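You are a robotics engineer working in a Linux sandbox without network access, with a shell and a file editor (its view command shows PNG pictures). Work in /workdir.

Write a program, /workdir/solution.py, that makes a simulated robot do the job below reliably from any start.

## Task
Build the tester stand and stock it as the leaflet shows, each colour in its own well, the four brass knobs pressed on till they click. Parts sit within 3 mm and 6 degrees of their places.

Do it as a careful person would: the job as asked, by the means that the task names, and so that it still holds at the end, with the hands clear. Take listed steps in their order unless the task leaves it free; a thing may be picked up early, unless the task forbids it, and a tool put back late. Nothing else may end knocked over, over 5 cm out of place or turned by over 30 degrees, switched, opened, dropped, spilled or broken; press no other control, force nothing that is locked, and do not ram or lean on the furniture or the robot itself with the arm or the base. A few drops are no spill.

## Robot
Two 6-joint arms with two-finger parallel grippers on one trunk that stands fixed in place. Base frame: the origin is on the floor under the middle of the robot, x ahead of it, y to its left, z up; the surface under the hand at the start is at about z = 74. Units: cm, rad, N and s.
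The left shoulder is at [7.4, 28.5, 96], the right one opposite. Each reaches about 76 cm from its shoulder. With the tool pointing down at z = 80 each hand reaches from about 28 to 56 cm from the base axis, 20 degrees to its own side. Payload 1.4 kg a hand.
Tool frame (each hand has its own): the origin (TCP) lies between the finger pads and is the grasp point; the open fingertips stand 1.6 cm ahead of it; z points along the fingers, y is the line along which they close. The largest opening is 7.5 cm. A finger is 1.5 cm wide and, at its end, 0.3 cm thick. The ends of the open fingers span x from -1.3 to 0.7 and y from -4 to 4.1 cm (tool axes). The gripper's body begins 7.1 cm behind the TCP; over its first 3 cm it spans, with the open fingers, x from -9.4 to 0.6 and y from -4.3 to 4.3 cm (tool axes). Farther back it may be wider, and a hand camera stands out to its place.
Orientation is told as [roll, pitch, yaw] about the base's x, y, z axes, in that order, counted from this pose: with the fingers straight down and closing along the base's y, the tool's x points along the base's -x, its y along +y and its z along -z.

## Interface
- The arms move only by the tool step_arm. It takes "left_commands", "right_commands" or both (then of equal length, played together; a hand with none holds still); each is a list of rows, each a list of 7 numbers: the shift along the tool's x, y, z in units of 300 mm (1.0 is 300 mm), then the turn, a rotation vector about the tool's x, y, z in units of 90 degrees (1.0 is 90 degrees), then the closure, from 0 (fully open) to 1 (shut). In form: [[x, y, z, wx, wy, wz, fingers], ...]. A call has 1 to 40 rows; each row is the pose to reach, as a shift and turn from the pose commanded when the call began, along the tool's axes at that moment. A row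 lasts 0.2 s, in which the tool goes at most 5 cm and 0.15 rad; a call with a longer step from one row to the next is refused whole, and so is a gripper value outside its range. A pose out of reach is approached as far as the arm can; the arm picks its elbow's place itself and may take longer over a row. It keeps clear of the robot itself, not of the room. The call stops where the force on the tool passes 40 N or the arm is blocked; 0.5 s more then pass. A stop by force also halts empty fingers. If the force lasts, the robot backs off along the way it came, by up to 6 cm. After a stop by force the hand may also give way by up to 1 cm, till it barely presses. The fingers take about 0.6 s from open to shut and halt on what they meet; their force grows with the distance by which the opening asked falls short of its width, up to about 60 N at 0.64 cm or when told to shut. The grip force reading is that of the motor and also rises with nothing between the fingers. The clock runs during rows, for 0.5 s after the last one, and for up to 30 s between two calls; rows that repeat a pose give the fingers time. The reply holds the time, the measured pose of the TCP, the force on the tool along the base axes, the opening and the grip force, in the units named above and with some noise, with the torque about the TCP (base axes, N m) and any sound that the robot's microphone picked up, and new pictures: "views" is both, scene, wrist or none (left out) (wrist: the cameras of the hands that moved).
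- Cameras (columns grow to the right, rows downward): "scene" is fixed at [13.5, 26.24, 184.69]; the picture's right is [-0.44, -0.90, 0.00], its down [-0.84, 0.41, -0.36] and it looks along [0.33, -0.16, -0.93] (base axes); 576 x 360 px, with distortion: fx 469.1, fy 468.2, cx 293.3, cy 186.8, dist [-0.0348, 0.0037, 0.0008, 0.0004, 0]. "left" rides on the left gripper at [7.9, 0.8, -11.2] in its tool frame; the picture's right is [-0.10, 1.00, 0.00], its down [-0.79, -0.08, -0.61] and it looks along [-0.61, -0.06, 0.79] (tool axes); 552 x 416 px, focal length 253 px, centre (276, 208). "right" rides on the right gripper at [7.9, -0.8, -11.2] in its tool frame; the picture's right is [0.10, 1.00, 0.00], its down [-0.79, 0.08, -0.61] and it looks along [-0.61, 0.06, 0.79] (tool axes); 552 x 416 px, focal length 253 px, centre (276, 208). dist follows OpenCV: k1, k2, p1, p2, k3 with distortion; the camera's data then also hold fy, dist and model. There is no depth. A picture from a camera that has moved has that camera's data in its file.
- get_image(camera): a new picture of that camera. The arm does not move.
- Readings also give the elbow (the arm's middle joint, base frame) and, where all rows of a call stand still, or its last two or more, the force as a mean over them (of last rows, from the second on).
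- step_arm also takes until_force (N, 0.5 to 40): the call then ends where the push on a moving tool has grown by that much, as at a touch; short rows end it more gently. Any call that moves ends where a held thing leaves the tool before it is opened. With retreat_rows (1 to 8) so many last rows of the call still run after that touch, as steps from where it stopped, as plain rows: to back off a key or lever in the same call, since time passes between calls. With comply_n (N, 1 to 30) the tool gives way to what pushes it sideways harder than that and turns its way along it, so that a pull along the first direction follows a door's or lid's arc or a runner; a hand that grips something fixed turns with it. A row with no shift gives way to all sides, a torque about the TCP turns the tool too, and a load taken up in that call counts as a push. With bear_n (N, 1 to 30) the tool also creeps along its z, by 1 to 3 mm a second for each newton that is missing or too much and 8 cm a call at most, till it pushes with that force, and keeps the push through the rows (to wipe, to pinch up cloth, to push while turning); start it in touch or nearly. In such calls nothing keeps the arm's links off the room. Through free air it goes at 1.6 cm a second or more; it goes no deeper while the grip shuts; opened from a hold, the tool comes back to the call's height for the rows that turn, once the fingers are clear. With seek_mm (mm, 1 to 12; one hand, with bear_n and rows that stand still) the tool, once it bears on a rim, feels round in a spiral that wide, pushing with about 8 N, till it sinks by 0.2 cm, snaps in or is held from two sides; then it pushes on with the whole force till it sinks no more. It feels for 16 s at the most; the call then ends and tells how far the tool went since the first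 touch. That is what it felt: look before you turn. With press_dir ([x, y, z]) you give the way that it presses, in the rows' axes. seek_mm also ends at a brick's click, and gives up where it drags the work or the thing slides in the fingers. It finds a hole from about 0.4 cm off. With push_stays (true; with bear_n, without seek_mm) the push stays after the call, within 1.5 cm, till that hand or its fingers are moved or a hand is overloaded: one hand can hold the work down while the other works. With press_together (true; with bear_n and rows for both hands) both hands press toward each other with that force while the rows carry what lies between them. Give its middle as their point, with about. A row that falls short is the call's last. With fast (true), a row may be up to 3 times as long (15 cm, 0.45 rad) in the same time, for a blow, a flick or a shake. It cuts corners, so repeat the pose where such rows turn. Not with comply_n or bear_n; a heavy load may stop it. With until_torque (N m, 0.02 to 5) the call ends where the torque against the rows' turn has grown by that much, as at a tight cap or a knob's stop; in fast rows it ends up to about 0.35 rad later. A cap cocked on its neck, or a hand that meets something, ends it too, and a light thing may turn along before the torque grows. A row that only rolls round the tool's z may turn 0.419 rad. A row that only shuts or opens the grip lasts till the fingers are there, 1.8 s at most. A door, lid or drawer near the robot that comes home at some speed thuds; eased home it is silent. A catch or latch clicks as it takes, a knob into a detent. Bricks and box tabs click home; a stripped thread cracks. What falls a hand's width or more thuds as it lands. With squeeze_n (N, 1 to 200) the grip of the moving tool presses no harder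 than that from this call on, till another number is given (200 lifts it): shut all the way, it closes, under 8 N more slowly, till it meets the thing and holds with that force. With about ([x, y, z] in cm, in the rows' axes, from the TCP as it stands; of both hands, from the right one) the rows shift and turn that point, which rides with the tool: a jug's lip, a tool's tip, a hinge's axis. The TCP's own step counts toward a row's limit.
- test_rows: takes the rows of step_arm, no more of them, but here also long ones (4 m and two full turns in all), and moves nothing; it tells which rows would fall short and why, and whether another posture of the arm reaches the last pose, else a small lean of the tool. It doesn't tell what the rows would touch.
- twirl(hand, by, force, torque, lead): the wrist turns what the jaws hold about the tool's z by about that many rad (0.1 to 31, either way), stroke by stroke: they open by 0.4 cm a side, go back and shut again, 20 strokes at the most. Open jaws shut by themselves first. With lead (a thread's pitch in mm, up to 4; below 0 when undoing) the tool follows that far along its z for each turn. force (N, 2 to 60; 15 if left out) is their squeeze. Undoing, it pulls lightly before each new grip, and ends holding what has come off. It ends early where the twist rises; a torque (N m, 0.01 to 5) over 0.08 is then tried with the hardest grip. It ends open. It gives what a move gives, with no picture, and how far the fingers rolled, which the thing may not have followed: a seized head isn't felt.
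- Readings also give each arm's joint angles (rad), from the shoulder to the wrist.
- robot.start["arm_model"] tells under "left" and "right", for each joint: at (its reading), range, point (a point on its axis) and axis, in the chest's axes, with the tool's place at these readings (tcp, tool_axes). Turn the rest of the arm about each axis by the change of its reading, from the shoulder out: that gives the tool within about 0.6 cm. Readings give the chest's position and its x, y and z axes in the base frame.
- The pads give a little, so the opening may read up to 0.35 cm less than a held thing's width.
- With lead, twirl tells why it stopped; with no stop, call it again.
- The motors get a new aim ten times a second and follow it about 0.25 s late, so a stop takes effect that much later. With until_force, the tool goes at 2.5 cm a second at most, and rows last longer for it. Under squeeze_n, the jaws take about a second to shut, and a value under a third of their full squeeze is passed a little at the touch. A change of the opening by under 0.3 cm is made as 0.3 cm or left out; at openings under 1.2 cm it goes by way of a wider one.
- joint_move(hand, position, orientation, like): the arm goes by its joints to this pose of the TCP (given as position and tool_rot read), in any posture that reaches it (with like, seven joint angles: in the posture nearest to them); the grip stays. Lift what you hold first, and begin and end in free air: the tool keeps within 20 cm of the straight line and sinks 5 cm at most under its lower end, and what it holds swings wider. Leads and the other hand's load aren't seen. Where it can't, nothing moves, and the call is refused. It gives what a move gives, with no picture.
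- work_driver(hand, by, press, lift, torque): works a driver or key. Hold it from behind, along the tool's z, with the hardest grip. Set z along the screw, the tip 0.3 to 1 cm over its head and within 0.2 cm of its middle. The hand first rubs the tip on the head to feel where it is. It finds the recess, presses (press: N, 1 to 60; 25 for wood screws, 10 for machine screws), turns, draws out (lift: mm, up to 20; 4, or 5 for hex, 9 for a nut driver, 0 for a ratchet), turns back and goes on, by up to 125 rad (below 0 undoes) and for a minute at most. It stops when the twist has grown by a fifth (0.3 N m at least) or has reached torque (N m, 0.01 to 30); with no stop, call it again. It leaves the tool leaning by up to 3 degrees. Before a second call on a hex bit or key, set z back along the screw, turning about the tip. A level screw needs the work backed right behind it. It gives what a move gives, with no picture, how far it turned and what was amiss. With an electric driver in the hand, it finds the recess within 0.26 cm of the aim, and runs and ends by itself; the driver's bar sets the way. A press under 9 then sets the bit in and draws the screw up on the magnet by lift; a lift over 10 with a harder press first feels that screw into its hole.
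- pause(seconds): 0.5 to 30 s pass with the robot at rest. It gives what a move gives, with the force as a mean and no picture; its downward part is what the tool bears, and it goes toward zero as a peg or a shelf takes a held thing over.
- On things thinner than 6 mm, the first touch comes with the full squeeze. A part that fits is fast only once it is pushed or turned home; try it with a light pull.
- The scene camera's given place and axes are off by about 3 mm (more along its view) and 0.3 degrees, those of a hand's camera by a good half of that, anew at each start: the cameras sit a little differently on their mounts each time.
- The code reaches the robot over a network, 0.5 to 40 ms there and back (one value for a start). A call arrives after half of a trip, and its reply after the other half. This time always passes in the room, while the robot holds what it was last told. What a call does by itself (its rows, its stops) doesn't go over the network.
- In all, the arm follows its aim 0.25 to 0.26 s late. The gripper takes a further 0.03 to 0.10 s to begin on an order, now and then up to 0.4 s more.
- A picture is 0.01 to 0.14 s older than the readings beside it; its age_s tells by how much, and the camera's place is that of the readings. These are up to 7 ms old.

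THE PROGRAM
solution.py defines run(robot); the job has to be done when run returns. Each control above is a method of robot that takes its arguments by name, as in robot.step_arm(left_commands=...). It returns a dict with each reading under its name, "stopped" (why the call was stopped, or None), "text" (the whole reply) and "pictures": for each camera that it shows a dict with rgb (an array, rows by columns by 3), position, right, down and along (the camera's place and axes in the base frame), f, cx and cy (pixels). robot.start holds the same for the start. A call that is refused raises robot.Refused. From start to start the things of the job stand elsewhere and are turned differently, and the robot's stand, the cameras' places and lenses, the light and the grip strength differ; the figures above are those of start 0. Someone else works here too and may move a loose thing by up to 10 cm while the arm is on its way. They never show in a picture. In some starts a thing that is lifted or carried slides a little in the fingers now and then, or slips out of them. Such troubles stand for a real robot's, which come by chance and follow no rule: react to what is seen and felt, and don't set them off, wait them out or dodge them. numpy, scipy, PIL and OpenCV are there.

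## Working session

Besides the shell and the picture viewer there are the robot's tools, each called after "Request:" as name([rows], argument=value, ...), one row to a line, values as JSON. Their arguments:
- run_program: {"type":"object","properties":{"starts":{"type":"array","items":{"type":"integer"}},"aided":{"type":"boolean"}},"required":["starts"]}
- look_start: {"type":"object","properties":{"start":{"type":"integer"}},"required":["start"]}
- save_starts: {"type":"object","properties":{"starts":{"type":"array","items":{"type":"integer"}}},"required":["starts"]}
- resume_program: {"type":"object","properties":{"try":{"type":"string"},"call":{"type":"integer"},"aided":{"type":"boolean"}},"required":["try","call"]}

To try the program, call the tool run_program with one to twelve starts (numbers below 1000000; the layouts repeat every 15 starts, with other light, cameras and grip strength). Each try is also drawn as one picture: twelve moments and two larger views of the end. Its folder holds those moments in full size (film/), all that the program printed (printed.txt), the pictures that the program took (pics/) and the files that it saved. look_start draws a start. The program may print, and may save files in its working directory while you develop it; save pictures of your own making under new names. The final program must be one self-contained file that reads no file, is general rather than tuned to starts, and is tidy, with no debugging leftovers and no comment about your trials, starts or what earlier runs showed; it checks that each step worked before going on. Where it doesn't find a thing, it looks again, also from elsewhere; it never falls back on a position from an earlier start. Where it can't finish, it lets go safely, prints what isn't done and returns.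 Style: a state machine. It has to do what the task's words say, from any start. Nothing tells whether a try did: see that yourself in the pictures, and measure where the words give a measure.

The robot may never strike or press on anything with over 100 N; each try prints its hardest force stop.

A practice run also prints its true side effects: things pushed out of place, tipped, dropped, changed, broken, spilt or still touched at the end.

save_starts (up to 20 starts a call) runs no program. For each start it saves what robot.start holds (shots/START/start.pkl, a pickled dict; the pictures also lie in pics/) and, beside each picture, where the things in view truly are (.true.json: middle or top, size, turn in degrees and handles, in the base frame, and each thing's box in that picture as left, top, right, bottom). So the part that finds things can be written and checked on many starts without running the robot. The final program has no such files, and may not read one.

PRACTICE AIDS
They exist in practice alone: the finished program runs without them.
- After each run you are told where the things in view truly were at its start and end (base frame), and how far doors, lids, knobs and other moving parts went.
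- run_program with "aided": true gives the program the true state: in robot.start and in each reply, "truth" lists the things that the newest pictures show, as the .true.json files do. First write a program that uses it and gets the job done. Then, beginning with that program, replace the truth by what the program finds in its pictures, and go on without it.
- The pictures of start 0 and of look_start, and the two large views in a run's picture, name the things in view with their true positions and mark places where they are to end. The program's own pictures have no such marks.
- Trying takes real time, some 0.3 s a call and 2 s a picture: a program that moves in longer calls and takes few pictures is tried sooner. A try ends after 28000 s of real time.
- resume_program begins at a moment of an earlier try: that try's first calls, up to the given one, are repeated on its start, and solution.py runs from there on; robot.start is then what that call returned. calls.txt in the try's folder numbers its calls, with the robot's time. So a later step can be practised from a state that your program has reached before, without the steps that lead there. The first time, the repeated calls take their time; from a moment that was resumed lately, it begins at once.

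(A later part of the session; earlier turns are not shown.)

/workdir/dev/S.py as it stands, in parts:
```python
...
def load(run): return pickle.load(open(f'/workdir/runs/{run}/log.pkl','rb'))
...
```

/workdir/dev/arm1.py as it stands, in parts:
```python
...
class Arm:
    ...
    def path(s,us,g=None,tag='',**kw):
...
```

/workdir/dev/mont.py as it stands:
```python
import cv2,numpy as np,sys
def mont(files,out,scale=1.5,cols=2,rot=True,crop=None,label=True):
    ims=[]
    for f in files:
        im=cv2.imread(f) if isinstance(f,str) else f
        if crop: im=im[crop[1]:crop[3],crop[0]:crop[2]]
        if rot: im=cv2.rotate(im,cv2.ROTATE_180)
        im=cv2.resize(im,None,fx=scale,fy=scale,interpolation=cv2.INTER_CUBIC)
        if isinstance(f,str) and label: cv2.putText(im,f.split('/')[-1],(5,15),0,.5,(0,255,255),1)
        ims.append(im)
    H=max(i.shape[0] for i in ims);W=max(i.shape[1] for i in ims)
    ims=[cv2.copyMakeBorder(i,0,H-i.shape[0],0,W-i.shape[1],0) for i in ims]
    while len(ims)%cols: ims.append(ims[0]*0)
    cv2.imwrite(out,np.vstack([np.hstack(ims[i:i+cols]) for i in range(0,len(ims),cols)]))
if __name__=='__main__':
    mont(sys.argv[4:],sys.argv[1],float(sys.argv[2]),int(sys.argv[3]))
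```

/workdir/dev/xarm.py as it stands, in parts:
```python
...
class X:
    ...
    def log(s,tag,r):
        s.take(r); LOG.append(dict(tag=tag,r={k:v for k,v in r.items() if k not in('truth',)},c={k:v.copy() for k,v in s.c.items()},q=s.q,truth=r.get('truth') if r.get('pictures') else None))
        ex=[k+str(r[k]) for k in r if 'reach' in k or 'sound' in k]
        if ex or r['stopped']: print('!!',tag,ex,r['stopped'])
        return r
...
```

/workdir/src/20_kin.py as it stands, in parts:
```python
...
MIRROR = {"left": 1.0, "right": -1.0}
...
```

View /workdir/tmp/a.png

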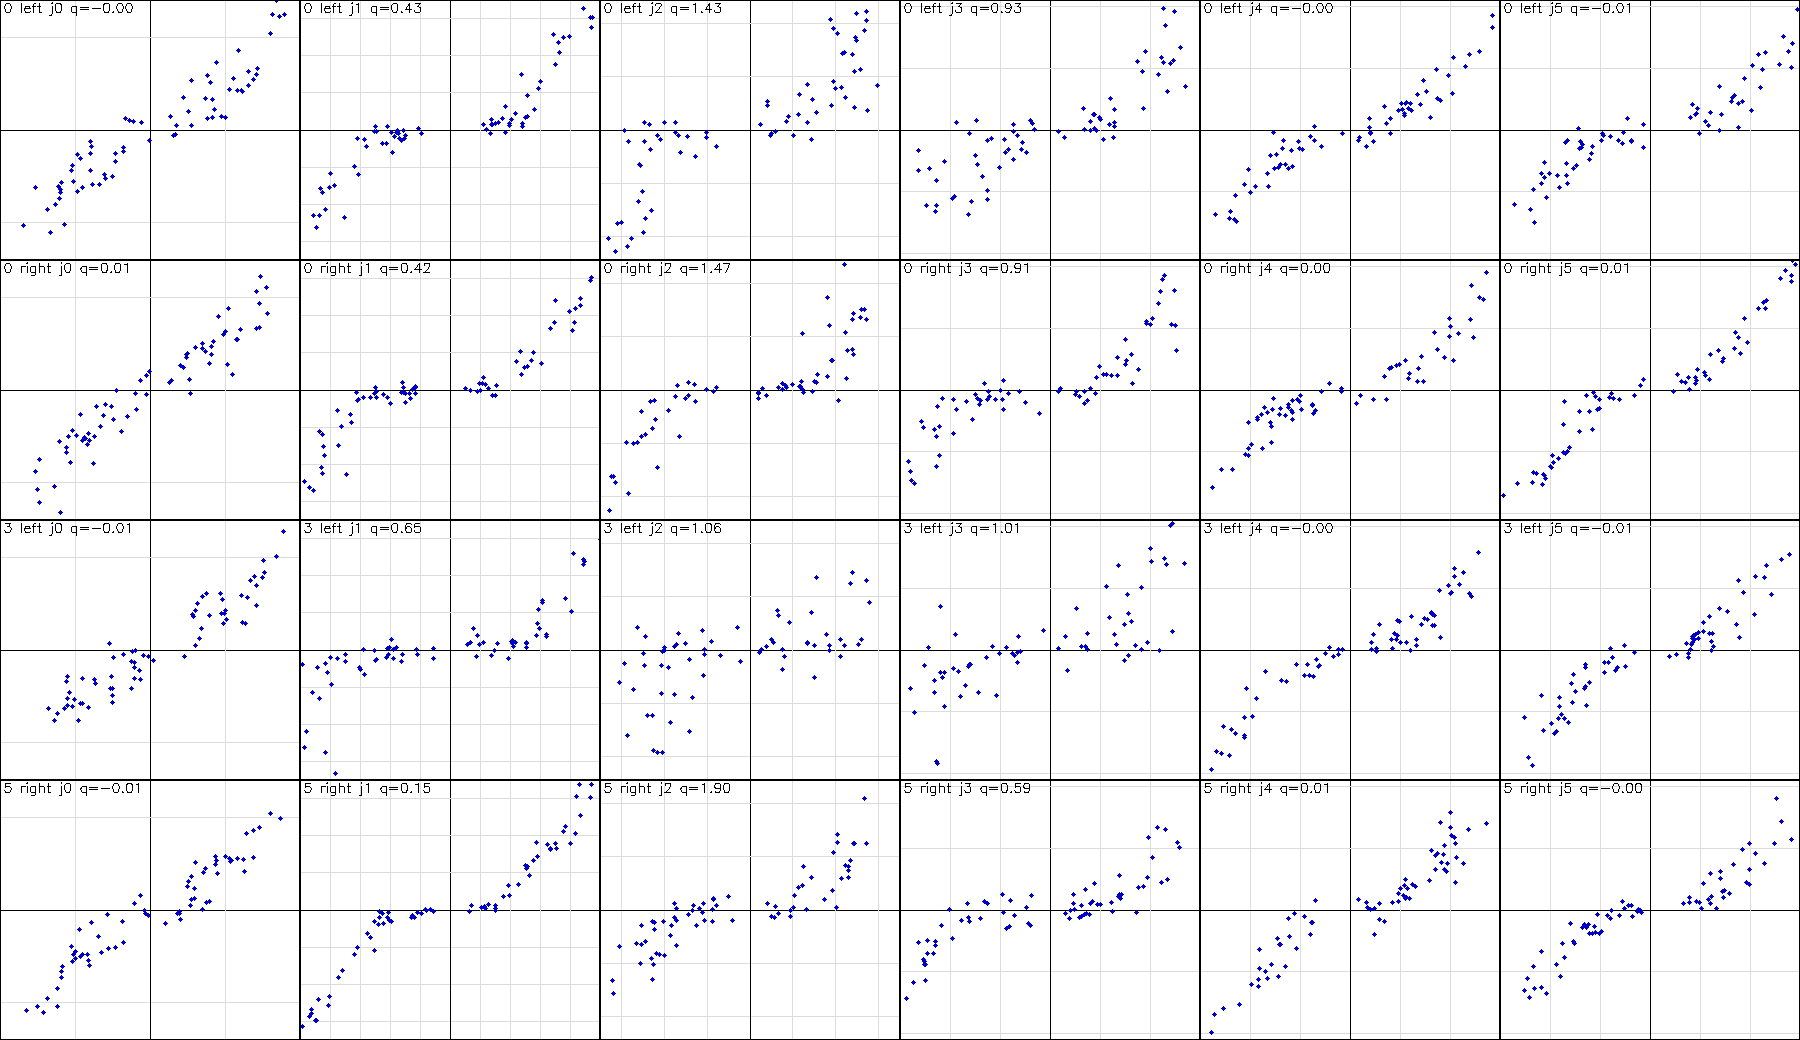

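```bash
cd /workdir && cat > tmp/j2.py <<'E'
exec(open('dev/S.py').read())
np.set_printoptions(precision=1,suppress=True,linewidth=200)
L=load('007_start5'); side='right'; k=[i for i,l in enumerate(L) if l['tag']=='jog']
def ja(l): a=l['r'][side+'_joint angles']; s=-MIRROR[side]; return np.array([-s*a[0],a[1],a[3],a[4],s*(a[5]-np.pi/2),s*a[6]])
print(L[k[0]]['r']['text'][:900])
q0=L[k[0]]['q'][side]
for i in k[:22]:
    l=L[i]; print('ask',(l['c'][side]-L[i-1]['q'][side])*1e3,'mv',(l['q'][side]-L[i-1]['q'][side])*1e3,'lag',(l['c'][side]-l['q'][side])*1e3,'ja-q',(ja(l)-l['q'][side])*1e3,round(l['r']['time_s']-L[i-1]['r']['time_s'],2))
E
python3 tmp/j2.py
```

```text
time_s: 18.3
left_position: [44.74, 30.37, 93.01]
left_tool_rot: [0.019, -0.494, -0.007]
left_contact_force: [-5.6, -0.2, -1.4]
left_wrist_torque: [-0.06, -0.05, 0.04]
left_width: 7.5
left_gripper_force: 0.1
left_joint angles: [-0.002, 0.176, 0.0, 1.864, 0.606, 1.585, -0.007]
left_elbow: [12.6, 29.99, 121.97]
right_position: [44.27, -30.46, 93.25]
right_tool_rot: [-0.012, -0.51, -0.005]
right_contact_force: [-1.0, 1.2, 1.9]
right_wrist_torque: [-0.02, 0.01, -0.03]
right_width: 7.5
right_gripper_force: 0.0
right_joint angles: [-0.007, 0.145, 0.0, 1.895, 0.59, 1.583, 0.0]
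right_elbow: [11.81, -30.0, 122.1]
left joints allow a turn about the tool's z of: [2.094, -2.094]
right joints allow a turn about the tool's z of: [2.094, -2.094]
chest position: [-0.0, 0.02, 95.99]
chest axes: [[1.0, 0.0, 0.0], [0.0, 1.0, 0.0], [0.0, 0.0, 1.0]]
ask [-13.7  25.4  11.4   3.    1.7 -23.1] mv [ -9.5  11.2   4.2  -0.5   1.7 -12.6] lag [ -4.2  14.2   7.2   3.5   0.  -10.5] ja-q [14.  -0.3 -0.8 -0.5  1.2  1.8] 0.9
ask [  5.1  19.4  10.1 -24.5  17.   19.2] mv [ 3.1  6.6  0.5 -7.1  6.5  4.5] lag [  2.   12.8   9.6 -17.5  10.5  14.8] ja-q [ 6.9  0.1 -1.3 -0.5 -0.3  0.3] 1.0
ask [-11.7  25.8 -25.4   6.3  10.2 -13.5] mv [-7.3 11.7 -6.5  0.8  3.4 -2.9] lag [ -4.5  14.1 -18.9   5.5   6.8 -10.7] ja-q [21.2  0.4 -1.8  0.7  0.3  0.2] 1.0
ask [ 10.9  15.1   6.6  22.4 -14.2  -7.8] mv [  5.4   1.3  -0.7   4.4 -10.8  -1.4] lag [ 5.5 13.8  7.3 17.9 -3.5 -6.4] ja-q [12.8 -0.8  1.  -0.7 -0.9 -0.4] 0.9
ask [ -6.5 -22.5 -31.9 -13.8 -16.9   7.9] mv [ -4.6  -0.9 -15.7  -1.4  -9.9   2.1] lag [ -1.9 -21.6 -16.2 -12.4  -7.1   5.8] ja-q [20.5  0.   0.6 -1.2 -2.1 -0.5] 0.9
ask [ 16.6 -46.1 -23.1 -22.9 -11.1  -8.5] mv [ 15.  -26.7  -9.1  -5.1  -0.5  -0.9] lag [  1.6 -19.4 -13.9 -17.7 -10.5  -7.6] ja-q [-7.5 -1.2  1.7 -1.1 -1.5 -1.6] 1.0
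ask [-16.5 -25.2 -14.3 -24.9 -12.1  12.1] mv [-10.8 -10.9  -0.8 -11.3  -4.3   1. ] lag [ -5.7 -14.3 -13.5 -13.5  -7.8  11.1] ja-q [13.3 -0.4  2.6 -1.8 -0.2 -0.6] 1.0
ask [ 10.1  46.8 -17.5  -3.9  23.8  19.9] mv [ 5.7 30.3  1.3 -2.5 13.   6.6] lag [  4.3  16.6 -18.8  -1.4  10.7  13.3] ja-q [ 2.5  0.3 -0.7  0.7 -1.2 -2.2] 0.9
ask [  3.7  22.8 -20.3  14.3  21.1 -11.4] mv [-0.4  6.7 -2.2  2.5 10.7 -3.7] lag [  4.1  16.1 -18.1  11.8  10.5  -7.7] ja-q [ 0.9  0.6 -0.5  0.3  0.1 -0.5] 0.9
ask [  5.6  19.7 -26.6   7.2  16.2   6.6] mv [ 1.1  3.9 -6.3 -0.6  9.6  1. ] lag [  4.4  15.8 -20.3   7.8   6.6   5.7] ja-q [-0.2  0.7  0.7  0.8  0.5  0.6] 0.9
ask [ -8.1 -12.5 -17.2  17.8  22.8  21. ] mv [-5.4 -1.5  0.3  3.6  7.5  9.1] lag [ -2.7 -11.  -17.5  14.2  15.3  12. ] ja-q [10.2  0.2  0.5  0.3  0.   0.5] 0.9
ask [-1.3  6.5 -8.6 17.4  5.9 16.7] mv [ 1.5 -0.3  1.9 -0.5 -1.6  7.3] lag [ -2.9   6.8 -10.5  17.8   7.5   9.4] ja-q [ 6.7  0.5 -1.4  2.7  1.6  0.2] 0.9
ask [ -7.8   7.2 -10.7 -21.7 -12.2 -18.6] mv [-1.3  1.3 -2.  -2.5 -1.3 -8.9] lag [ -6.5   5.9  -8.7 -19.2 -10.9  -9.8] ja-q [10.  -0.8  0.6  0.3 -0.1  0. ] 1.0
ask [ -5.7 -47.   -5.   12.2  -9.2 -15.9] mv [ -0.4 -28.7   2.5   1.2  -1.   -2.2] lag [ -5.2 -18.3  -7.5  11.1  -8.2 -13.7] ja-q [10.4  1.9 -1.9  2.1  0.9  0.3] 0.9
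ask [ 10.7 -26.5  -4.1   8.5  19.4 -13. ] mv [ 5.2 -7.4 -2.   1.4  7.5 -2.4] lag [  5.5 -19.1  -2.1   7.   11.9 -10.6] ja-q [ 0.3  0.3  0.1  0.7  0.4 -0.3] 0.9
ask [ 12.9  -8.1  -8.9  -9.4 -18.1 -10.4] mv [ 8.2  0.1  0.1 -0.3 -9.4 -0.7] lag [ 4.7 -8.3 -9.  -9.1 -8.7 -9.8] ja-q [-16.9   0.2   0.   -1.    0.9   0.4] 0.9
ask [  3.9 -27.6  17.3   4.9 -22.2  -9.6] mv [ -0.2  -6.2   2.    0.  -15.3  -3.5] lag [  4.1 -21.4  15.2   4.9  -6.9  -6.1] ja-q [-14.7  -0.6   0.   -1.1  -0.9  -0.1] 0.9
ask [  7.   12.8  23.3  19.5 -16.6 -21.8] mv [  0.1   1.4   9.3   5.2 -11.1 -12.5] lag [ 6.9 11.4 14.1 14.3 -5.5 -9.3] ja-q [-16.8   0.   -0.3   0.7  -0.8  -0.6] 0.9
ask [  5.4  15.    9.4 -27.4  16.    9.4] mv [  0.5  -0.1  -0.2 -11.8   4.7   1.3] lag [  4.8  15.1   9.6 -15.6  11.3   8. ] ja-q [-17.3   0.1  -0.1   0.5   0.5  -0.9] 1.0
ask [ -8.3  11.6  23.    9.5 -27.2  14.1] mv [ -5.5   1.    6.2   0.9 -16.9   6.3] lag [ -2.8  10.5  16.8   8.7 -10.3   7.8] ja-q [-5.8 -0.9 -0.3  1.6  1.4 -0.2] 0.9
ask [ -9.4 -44.5 -13.5  10.1  20.2  18.5] mv [ -2.1 -29.8  -0.1   0.9  15.7   9.9] lag [ -7.3 -14.7 -13.4   9.2   4.5   8.7] ja-q [-0.8 -1.1  1.7 -1.3 -2.3 -1. ] 1.0
ask [ 12.6  -7.8 -25.3  25.9   4.8  13.4] mv [ 4.2 -0.3 -2.9 10.1 -4.   0.2] lag [  8.4  -7.6 -22.4  15.8   8.8  13.2] ja-q [-9.9 -0.8  1.6 -0.4  1.6  0.8] 0.9
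```

```bash
cd /workdir && cat > tmp/j3.py <<'E'
exec(open('dev/S.py').read())
np.set_printoptions(precision=1,suppress=True,linewidth=200)
import collections
for run in ('004_start0','006_start0'):
    L=load(run); print(run,collections.Counter(l['tag'] for l in L))
L=load('004_start0')
last=None
for l in L:
    if l['tag']!=last: print(l['tag']); c0,u0=l['cu'],l['u']; n=0
    last=l['tag']; n+=1
    if n<14 and l['tag']: print('  ',(l['cu']-c0)*1e3,(l['u']-u0)*1e3)
E
python3 tmp/j3.py | cut -c1-130 | head -90
```

```text
004_start0 Counter({'j0': 20, 'j1': 20, 'j2': 20, 'j3': 20, 'j4': 20, 'j5': 20, 'p': 14, 'jm': 1, 'big': 1})
006_start0 Counter({'pose': 44, '': 6, 'j3': 6, 'j4': 6, 'j5': 6, 'j0': 6, 'j1': 6, 'j2': 6})
jm
   [0. 0. 0. 0. 0. 0.] [0. 0. 0. 0. 0. 0.]
p
   [0. 0. 0. 0. 0. 0.] [0. 0. 0. 0. 0. 0.]
   [0. 0. 0. 0. 0. 0.] [-0.1  0.5 -1.2  0.7 -0.1 -0.1]
   [0. 0. 0. 0. 0. 0.] [-0.1  0.5 -1.2  0.7 -0.1 -0.1]
   [0. 0. 0. 0. 0. 0.] [-0.3  1.  -2.3  1.3 -0.1 -0.3]
   [0. 0. 0. 0. 0. 0.] [-0.4  1.6 -3.1  1.6 -0.2 -0.4]
   [0. 0. 0. 0. 0. 0.] [-0.6 -0.4  0.  -1.8  0.  -0.1]
j0
   [0. 0. 0. 0. 0. 0.] [0. 0. 0. 0. 0. 0.]
   [10.  0.  0.  0.  0.  0.] [ 6.7 -0.1 -0.1 -0.6  2.6  5.2]
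   [20.  0.  0.  0.  0.  0.] [15.5  1.3 -1.9  0.8 -0.3  3.1]
   [30.  0.  0.  0.  0.  0.] [25.1 -0.4  0.7 -2.2 -0.7  4. ]
   [50.  0.  0.  0.  0.  0.] [47.4 -1.3  2.8 -3.5 -0.5  4.2]
   [70.  0.  0.  0.  0.  0.] [66.3  0.4 -0.5 -1.9 -0.6  4.1]
   [60.  0.  0.  0.  0.  0.] [62.5  0.5 -4.4 -1.  -1.   3.9]
   [50.  0.  0.  0.  0.  0.] [59.3 -1.2 -2.  -3.2  0.   4.9]
   [40.  0.  0.  0.  0.  0.] [45.8 -0.4 -3.2 -2.6 -0.7  3.5]
   [30.  0.  0.  0.  0.  0.] [37.3  0.9 -6.2  0.  -0.1  3.8]
   [20.  0.  0.  0.  0.  0.] [28.3  2.3 -8.3  1.  -1.1  3.8]
   [10.  0.  0.  0.  0.  0.] [16.2  0.6 -5.5 -1.4 -0.5  3.9]
   [0. 0. 0. 0. 0. 0.] [ 9.6  1.9 -7.7  0.9 -1.4  3.1]
j1
   [0. 0. 0. 0. 0. 0.] [0. 0. 0. 0. 0. 0.]
   [ 0. 10.  0.  0.  0.  0.] [ 1.1 11.2 -1.3  0.7  0.3  0. ]
   [ 0. 20.  0.  0.  0.  0.] [-0.2 21.6 -0.6 -0.5 -0.3  0.8]
   [ 0. 30.  0.  0.  0.  0.] [ 0.8 32.1  0.3 -1.2 -0.5 -0.1]
   [ 0. 50.  0.  0.  0.  0.] [ 0.7 52.   1.8 -2.4 -0.4  0.3]
   [ 0. 70.  0.  0.  0.  0.] [ 1.5 72.9 -0.3 -0.3  0.9  0.7]
   [ 0. 60.  0.  0.  0.  0.] [ 1.6 73.2 -1.5  0.7  0.9  0.8]
   [ 0. 50.  0.  0.  0.  0.] [ 1.7 71.9 -0.2 -1.2  0.3  1.1]
   [ 0. 40.  0.  0.  0.  0.] [ 1.9 72.5 -2.8  1.  -0.3 -0.5]
   [ 0. 30.  0.  0.  0.  0.] [ 1.6 70.8 -1.3 -1.3  0.6  1.4]
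   [ 0. 20.  0.  0.  0.  0.] [ 2.6 70.8 -2.9  0.1  1.2  0.5]
   [ 0. 10.  0.  0.  0.  0.] [ 2.  57.7 -3.9  1.4  1.1  0.1]
   [0. 0. 0. 0. 0. 0.] [ 1.3 50.7 -3.2 -1.2 -0.6 -0.1]
j2
   [0. 0. 0. 0. 0. 0.] [0. 0. 0. 0. 0. 0.]
   [ 0.  0. 10.  0.  0.  0.] [-0.5 -0.4  1.3 -0.5 -1.2 -0.5]
   [ 0.  0. 20.  0.  0.  0.] [-0.3  0.3  9.5  1.2 -0.7 -0.4]
   [ 0.  0. 30.  0.  0.  0.] [-0.5  0.1 29.5 -0.7  0.2  0.9]
   [ 0.  0. 50.  0.  0.  0.] [ 1.7  0.7 47.3  0.8  1.4  1.4]
   [ 0.  0. 70.  0.  0.  0.] [-0.   0.7 69.4  1.3  0.9  1. ]
   [ 0.  0. 60.  0.  0.  0.] [-0.1  1.2 68.9  1.2  0.8  0.9]
   [ 0.  0. 50.  0.  0.  0.] [-0.6 -0.1 70.5 -1.   0.   0.8]
   [ 0.  0. 40.  0.  0.  0.] [-0.8  1.  56.5 -0.5 -0.8 -1.2]
   [ 0.  0. 30.  0.  0.  0.] [-0.4  1.5 49.8  0.1 -0.3  0. ]
   [ 0.  0. 20.  0.  0.  0.] [ 0.4  1.6 40.4  1.4  1.1  1.1]
   [ 0.  0. 10.  0.  0.  0.] [ 0.4  1.7 26.7  0.6 -0.3 -0.1]
   [0. 0. 0. 0. 0. 0.] [-0.1  0.9 26.8 -0.5 -1.2 -0.3]
j3
   [0. 0. 0. 0. 0. 0.] [0. 0. 0. 0. 0. 0.]
   [ 0.  0.  0. 10.  0.  0.] [ 0.2  0.7 -0.8  7.   1.9 -0.2]
   [ 0.  0.  0. 20.  0.  0.] [-0.6  0.1  0.4 11.6  2.1 -0. ]
   [ 0.  0.  0. 30.  0.  0.] [-0.7  0.9 -0.1 28.6  1.9 -0.5]
   [ 0.  0.  0. 50.  0.  0.] [-0.7  0.4  0.4 44.   0.6 -1.3]
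   [ 0.  0.  0. 70.  0.  0.] [-1.2  1.8  0.1 65.1  1.2  0.1]
   [ 0.  0.  0. 60.  0.  0.] [-2.8 -0.   3.7 64.7  0.3 -0.6]
   [ 0.  0.  0. 50.  0.  0.] [-2.  -0.1  4.2 64.1  0.6  0.1]
   [ 0.  0.  0. 40.  0.  0.] [-1.7  0.1  3.9 64.2  0.7  0.3]
   [ 0.  0.  0. 30.  0.  0.] [-1.2  0.6  2.8 52.   0.6  0.1]
   [ 0.  0.  0. 20.  0.  0.] [-1.4  0.2  4.9 40.  -0.7 -0.2]
   [ 0.  0.  0. 10.  0.  0.] [-1.  -0.2  5.4 29.9  0.5  0. ]
   [0. 0. 0. 0. 0. 0.] [-1.   1.1  3.6 23.4 -0.7 -0.5]
j4
   [0. 0. 0. 0. 0. 0.] [0. 0. 0. 0. 0. 0.]
   [ 0.  0.  0.  0. 10.  0.] [-1.5 -0.2 -0.   1.3  0.1 -0.6]
   [ 0.  0.  0.  0. 20.  0.] [-2.2 -0.1  0.2  0.3  8.4 -0.3]
   [ 0.  0.  0.  0. 30.  0.] [-1.2  1.8 -3.2  2.9 20.5 -0.6]
   [ 0.  0.  0.  0. 50.  0.] [-1.6 -0.7  1.7 -1.4 41.8 -1. ]
   [ 0.  0.  0.  0. 70.  0.] [-1.4  0.2 -0.1  0.6 61.2  0.3]
   [ 0.  0.  0.  0. 60.  0.] [-1.9  0.1 -0.   0.6 60.9 -0.2]
   [ 0.  0.  0.  0. 50.  0.] [-1.7  0.5 -0.8  1.6 59.1 -0.1]
   [ 0.  0.  0.  0. 40.  0.] [-2.6 -0.3  1.6  0.4 48.3 -0.6]
   [ 0.  0.  0.  0. 30.  0.] [-2.7  1.1  0.   1.  37.8 -0.6]
   [ 0.  0.  0.  0. 20.  0.] [-0.8  0.8  0.8  1.1 36.3  0.2]
   [ 0.  0.  0.  0. 10.  0.] [ 0.   1.6 -0.9  2.9 27.1 -0.1]
   [0. 0. 0. 0. 0. 0.] [-0.6  1.9 -1.2  2.4 16.  -0.3]
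j5
   [0. 0. 0. 0. 0. 0.] [0. 0. 0. 0. 0. 0.]
   [ 0.  0.  0.  0.  0. 10.] [ 0.9 -0.1  0.6 -0.4 -0.1  6.8]
   [ 0.  0.  0.  0.  0. 20.] [-0.5  2.  -3.3  3.7 -1.1 12.1]
   [ 0.  0.  0.  0.  0. 30.] [ 1.6  0.1  0.5 -0.2  1.5 29.9]
   [ 0.  0.  0.  0.  0. 50.] [ 1.7  1.1 -1.1  1.6  3.5 44.5]
   [ 0.  0.  0.  0.  0. 70.] [ 1.8  0.9 -0.1  0.5  2.8 64.6]
   [ 0.  0.  0.  0.  0. 60.] [ 2.1  0.1  1.1 -0.3  4.  66.6]
   [ 0.  0.  0.  0.  0. 50.] [ 2.1  0.1  1.5 -0.7  4.  66.6]
```

```bash
cd /workdir && cat > dev/lx.py <<'E'
import sys,pickle,cv2
sys.path.insert(0,'/workdir/dev')
from mont import mont
# lx.py out scale cols run:tag ...
ims=[]
for a in sys.argv[4:]:
    run,tag=a.split(':'); L=pickle.load(open(f'/workdir/runs/{run}/log.pkl','rb'))
    for i,l in enumerate(L):
        if tag in(l['tag'],str(i),'*'): ims+=[cv2.cvtColor(p['rgb'],cv2.COLOR_RGB2BGR) for p in l['r'].get('pictures',{}).values()]
mont(ims,sys.argv[1],float(sys.argv[2]),int(sys.argv[3]))
E
python3 dev/lx.py tmp/a.png 0.9 4 '007_start1:*' '007_start10:*'
```

```text
(no output)
```

View /workdir/tmp/a.png

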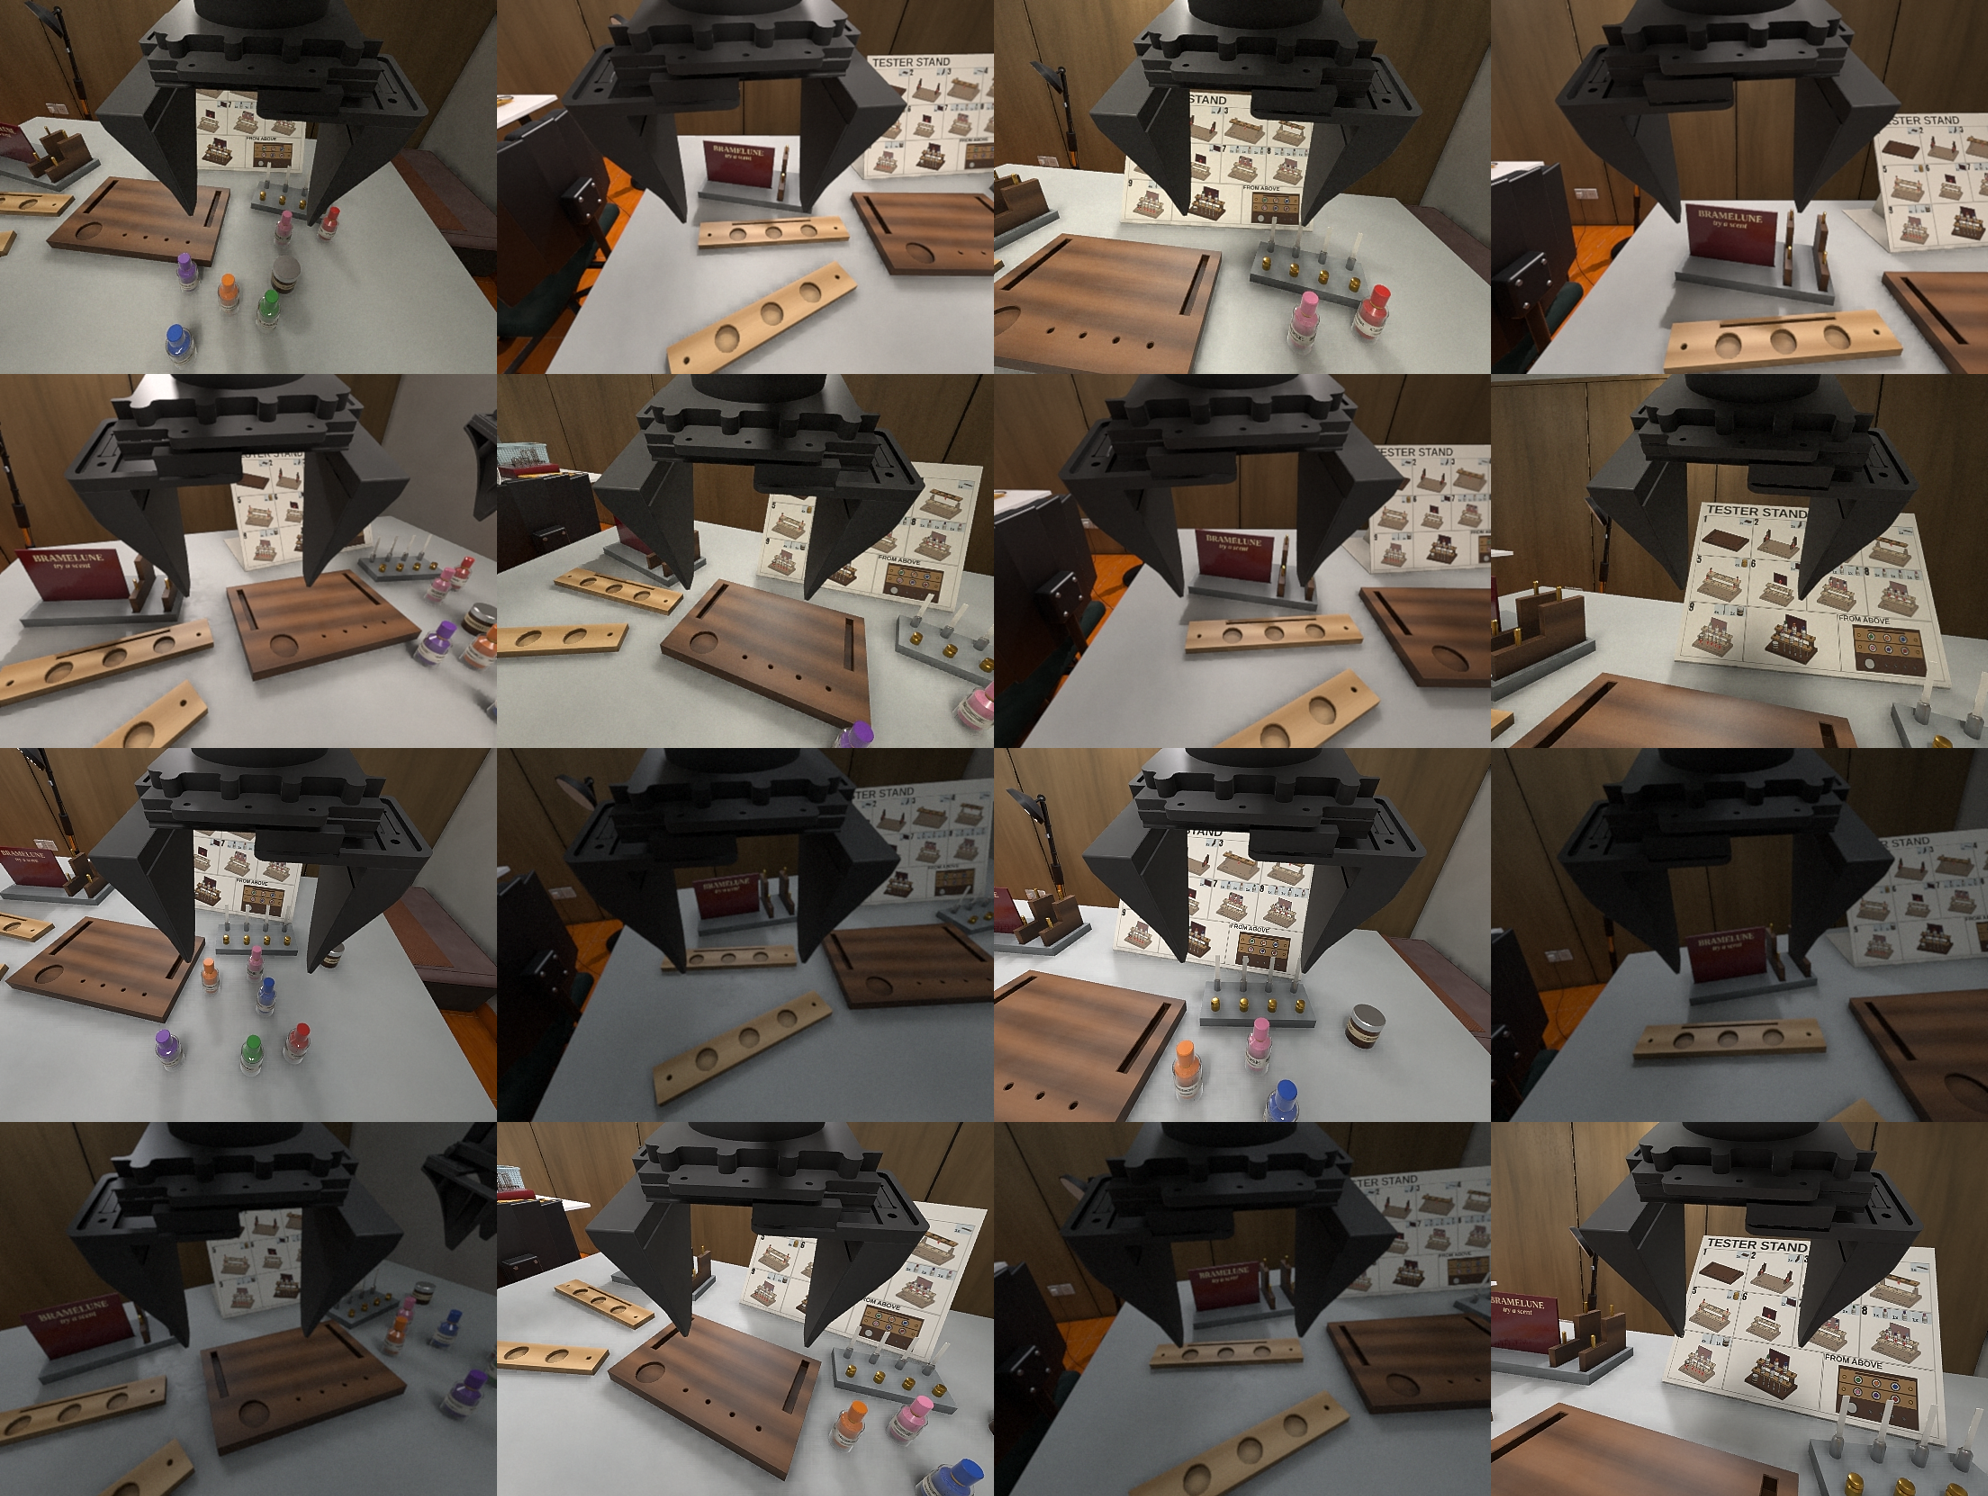

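```bash
cd /workdir && wc -l src/* dev/* && cat src/10_geom.py src/20_kin.py
```

```text
  107 src/10_geom.py
   68 src/20_kin.py
   89 src/30_shapes.py
   47 src/32_parts.py
  207 src/40_vision.py
   39 dev/S.py
   31 dev/arm1.py
   28 dev/base0.py
   45 dev/kin.py
   11 dev/lm.py
   10 dev/lx.py
   42 dev/meas.py
    3 dev/mk.sh
   16 dev/mont.py
   64 dev/vis0.py
   31 dev/xarm.py
  838 total
import itertools

import cv2
import numpy as np
from scipy.spatial.transform import Rotation

TABLE = 74.0
UP = np.array([0.0, 0.0, 1.0])
rad = np.radians
norm = np.linalg.norm


# ---------------------------------------------------------------- rigid motions
# Poses are 4 x 4 matrices in cm; most of these functions also take stacks of them.

def rot_about(axis, angle):
    i, j = (axis + 1) % 3, (axis + 2) % 3
    R = np.zeros(np.shape(angle) + (3, 3))
    R[..., axis, axis] = 1
    R[..., i, i] = R[..., j, j] = np.cos(angle)
    R[..., j, i] = np.sin(angle)
    R[..., i, j] = -R[..., j, i]
    return R


def rot_x(angle):
    return rot_about(0, angle)


def rot_y(angle):
    return rot_about(1, angle)


def rot_z(angle):
    return rot_about(2, angle)


def rot(vector):
    return cv2.Rodrigues(np.asarray(vector, float))[0]


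def rotvec(R):
    return Rotation.from_matrix(R).as_rotvec()


def frame(R=np.eye(3), p=(0, 0, 0)):
    T = np.zeros(np.broadcast_shapes(R.shape[:-2], np.shape(p)[:-1]) + (4, 4))
    T[..., :3, :3], T[..., :3, 3], T[..., 3, 3] = R, p, 1
    return T


def shift(x=0.0, y=0.0, z=0.0):
    return frame(p=np.stack(np.broadcast_arrays(x, y, z), -1))


def flat(x, y, yaw=0.0, z=TABLE):
    return shift(x, y, z) @ frame(rot_z(yaw))


def inv(T):
    back = np.swapaxes(T[..., :3, :3], -1, -2)
    return frame(back, -(back @ T[..., :3, 3:])[..., 0])


def apply(T, points):
    points = np.asarray(points, float)
    moved = points @ np.swapaxes(T[..., :3, :3], -1, -2)
    return moved + (T[..., :3, 3] if points.ndim == 1 else T[..., None, :3, 3])


def twist(x):
    """The motion made of a shift x[:3] and a rotation vector x[3:]."""
    return frame(rot(x[3:]), x[:3])


def untwist(T):
    return np.r_[T[:3, 3], rotvec(T[:3, :3])]


def adjoint(T):
    """Carries a small twist from T's own axes into its parent's."""
    A = np.zeros((6, 6))
    A[:3, :3] = A[3:, 3:] = T[:3, :3]
    A[:3, 3:] = np.cross(T[:3, 3], T[:3, :3].T).T
    return A


def spreads(shifts, turns):
    """A twist's covariance from standard deviations in cm and degrees."""
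    return np.diag(np.r_[np.broadcast_to(shifts, 3), rad(np.broadcast_to(turns, 3))] ** 2 + 1e-10)


def yaw_of(T):
    return np.arctan2(T[..., 1, 0], T[..., 0, 0])


def tilt_of(T):
    return np.arccos(np.clip(T[..., 2, 2], -1, 1))


def wrap(angle):
    return (angle + np.pi) % (2 * np.pi) - np.pi


def grid(*axes):
    """Every combination of the given values, as one flat array for each axis."""
    return [a.ravel() for a in np.meshgrid(*[np.atleast_1d(a).astype(float) for a in axes], indexing="ij")]


# ---------------------------------------------------------------- arm kinematics
# Joints: swing, shoulder, elbow, wrist pitch, wrist bend, roll; the same signs on both arms.

TOOL_DOWN = np.diag([-1.0, 1.0, -1.0])
SHOULDER = {"left": np.array([6.0, 30.0, 96.0]), "right": np.array([6.0, -30.0, 96.0])}
MIRROR = {"left": 1.0, "right": -1.0}
UPPER_ARM, FOREARM, WRIST_LINK = 26.4, np.array([24.5, 0.0, 6.0]), 7.4
WRIST_IN_TOOL = np.array([-4.4, 0.0, -16.63])
JOINT_LOW = np.array([-2.5, -1.535, 0.245, -1.535, -1.535, -2.059])
JOINT_HIGH = np.array([2.5, 2.059, 3.054, 1.535, 1.535, 2.059])


def linkage(side, q):
    """The tool's pose, and each joint's point and axis."""
    R1 = rot_z(q[..., 0])
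    R2 = R1 @ rot_y(q[..., 1])
    R3 = R2 @ rot_y(q[..., 2] - np.pi / 2)
    R4 = R3 @ rot_y(q[..., 3] - np.pi / 2)
    R5 = R4 @ rot_x(-q[..., 4])
    R6 = R5 @ rot_z(-q[..., 5]) @ TOOL_DOWN
    shoulder = SHOULDER[side] + 2.0 * R1[..., 0]
    elbow = shoulder + UPPER_ARM * R2[..., 2]
    pitch = elbow + R3 @ FOREARM
    wrist = pitch - WRIST_LINK * R4[..., 2]
    points = np.stack([SHOULDER[side] + 0 * shoulder, shoulder, elbow, pitch, wrist, wrist], -2)
    axes = np.stack([R1[..., 2], R1[..., 1], R1[..., 1], R1[..., 1], -R4[..., 0], -R5[..., 2]], -2)
    return frame(R6, wrist - R6 @ WRIST_IN_TOOL), points, axes


def forward(side, q):
    return linkage(side, q)[0]


def jacobian(side, q, point):
    """How a point that rides on the tool shifts (rows 0 to 2) and turns (3 to 5) with each joint."""
    _, points, axes = linkage(side, q)
    return np.vstack([np.cross(axes, point - points).T, axes.T])


def inverse(side, T):
    """The joints for a tool pose; beyond the arm's reach, the elbow comes out under its limit."""
    x, y, z = np.moveaxis(apply(T, WRIST_IN_TOOL) - SHOULDER[side], -1, 0)
    swing = np.arctan2(y, x)
    along = (rot_z(-swing) @ T[..., :3, :3])[..., 2]
    bend = -np.arcsin(np.clip(along[..., 1], -1, 1))
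    lean = np.arctan2(-along[..., 0], -along[..., 2])
    out, up = np.hypot(x, y) - 2.0 + WRIST_LINK * np.sin(lean), z + WRIST_LINK * np.cos(lean)
    forearm = norm(FOREARM)
    cosine = (out ** 2 + up ** 2 - UPPER_ARM ** 2 - forearm ** 2) / (2 * UPPER_ARM * forearm)
    fold = np.arccos(np.clip(cosine, -1, 1))
    elbow = fold + np.arctan2(FOREARM[2], FOREARM[0])
    shoulder = np.arctan2(out, up) - np.arctan2(forearm * np.sin(fold), UPPER_ARM + forearm * np.cos(fold))
    rest = np.swapaxes(rot_z(swing) @ rot_y(lean) @ rot_x(-bend), -1, -2) @ T[..., :3, :3] @ TOOL_DOWN
    pitch = lean - shoulder - elbow + np.pi
    return np.stack([swing, shoulder, elbow - 2 * np.maximum(cosine - 1, 0), pitch, bend, -yaw_of(rest)], -1)


def joint_room(q):
    """How far the tightest joint is from where it stops being of use, in rad."""
    margins = np.array([0, 0, 0.15, 0, 0.15, 0])
    return np.minimum(q - JOINT_LOW - margins, JOINT_HIGH - q - [0, 0, 0, 0, 0.15, 0]).min(-1)


def tool_pose(position, yaw=0.0, pitch=0.0):
    """Fingers down, then leant forward by pitch and turned to face yaw."""
    return frame(rot_z(yaw) @ rot_y(-np.asarray(pitch)) @ TOOL_DOWN, position)
```

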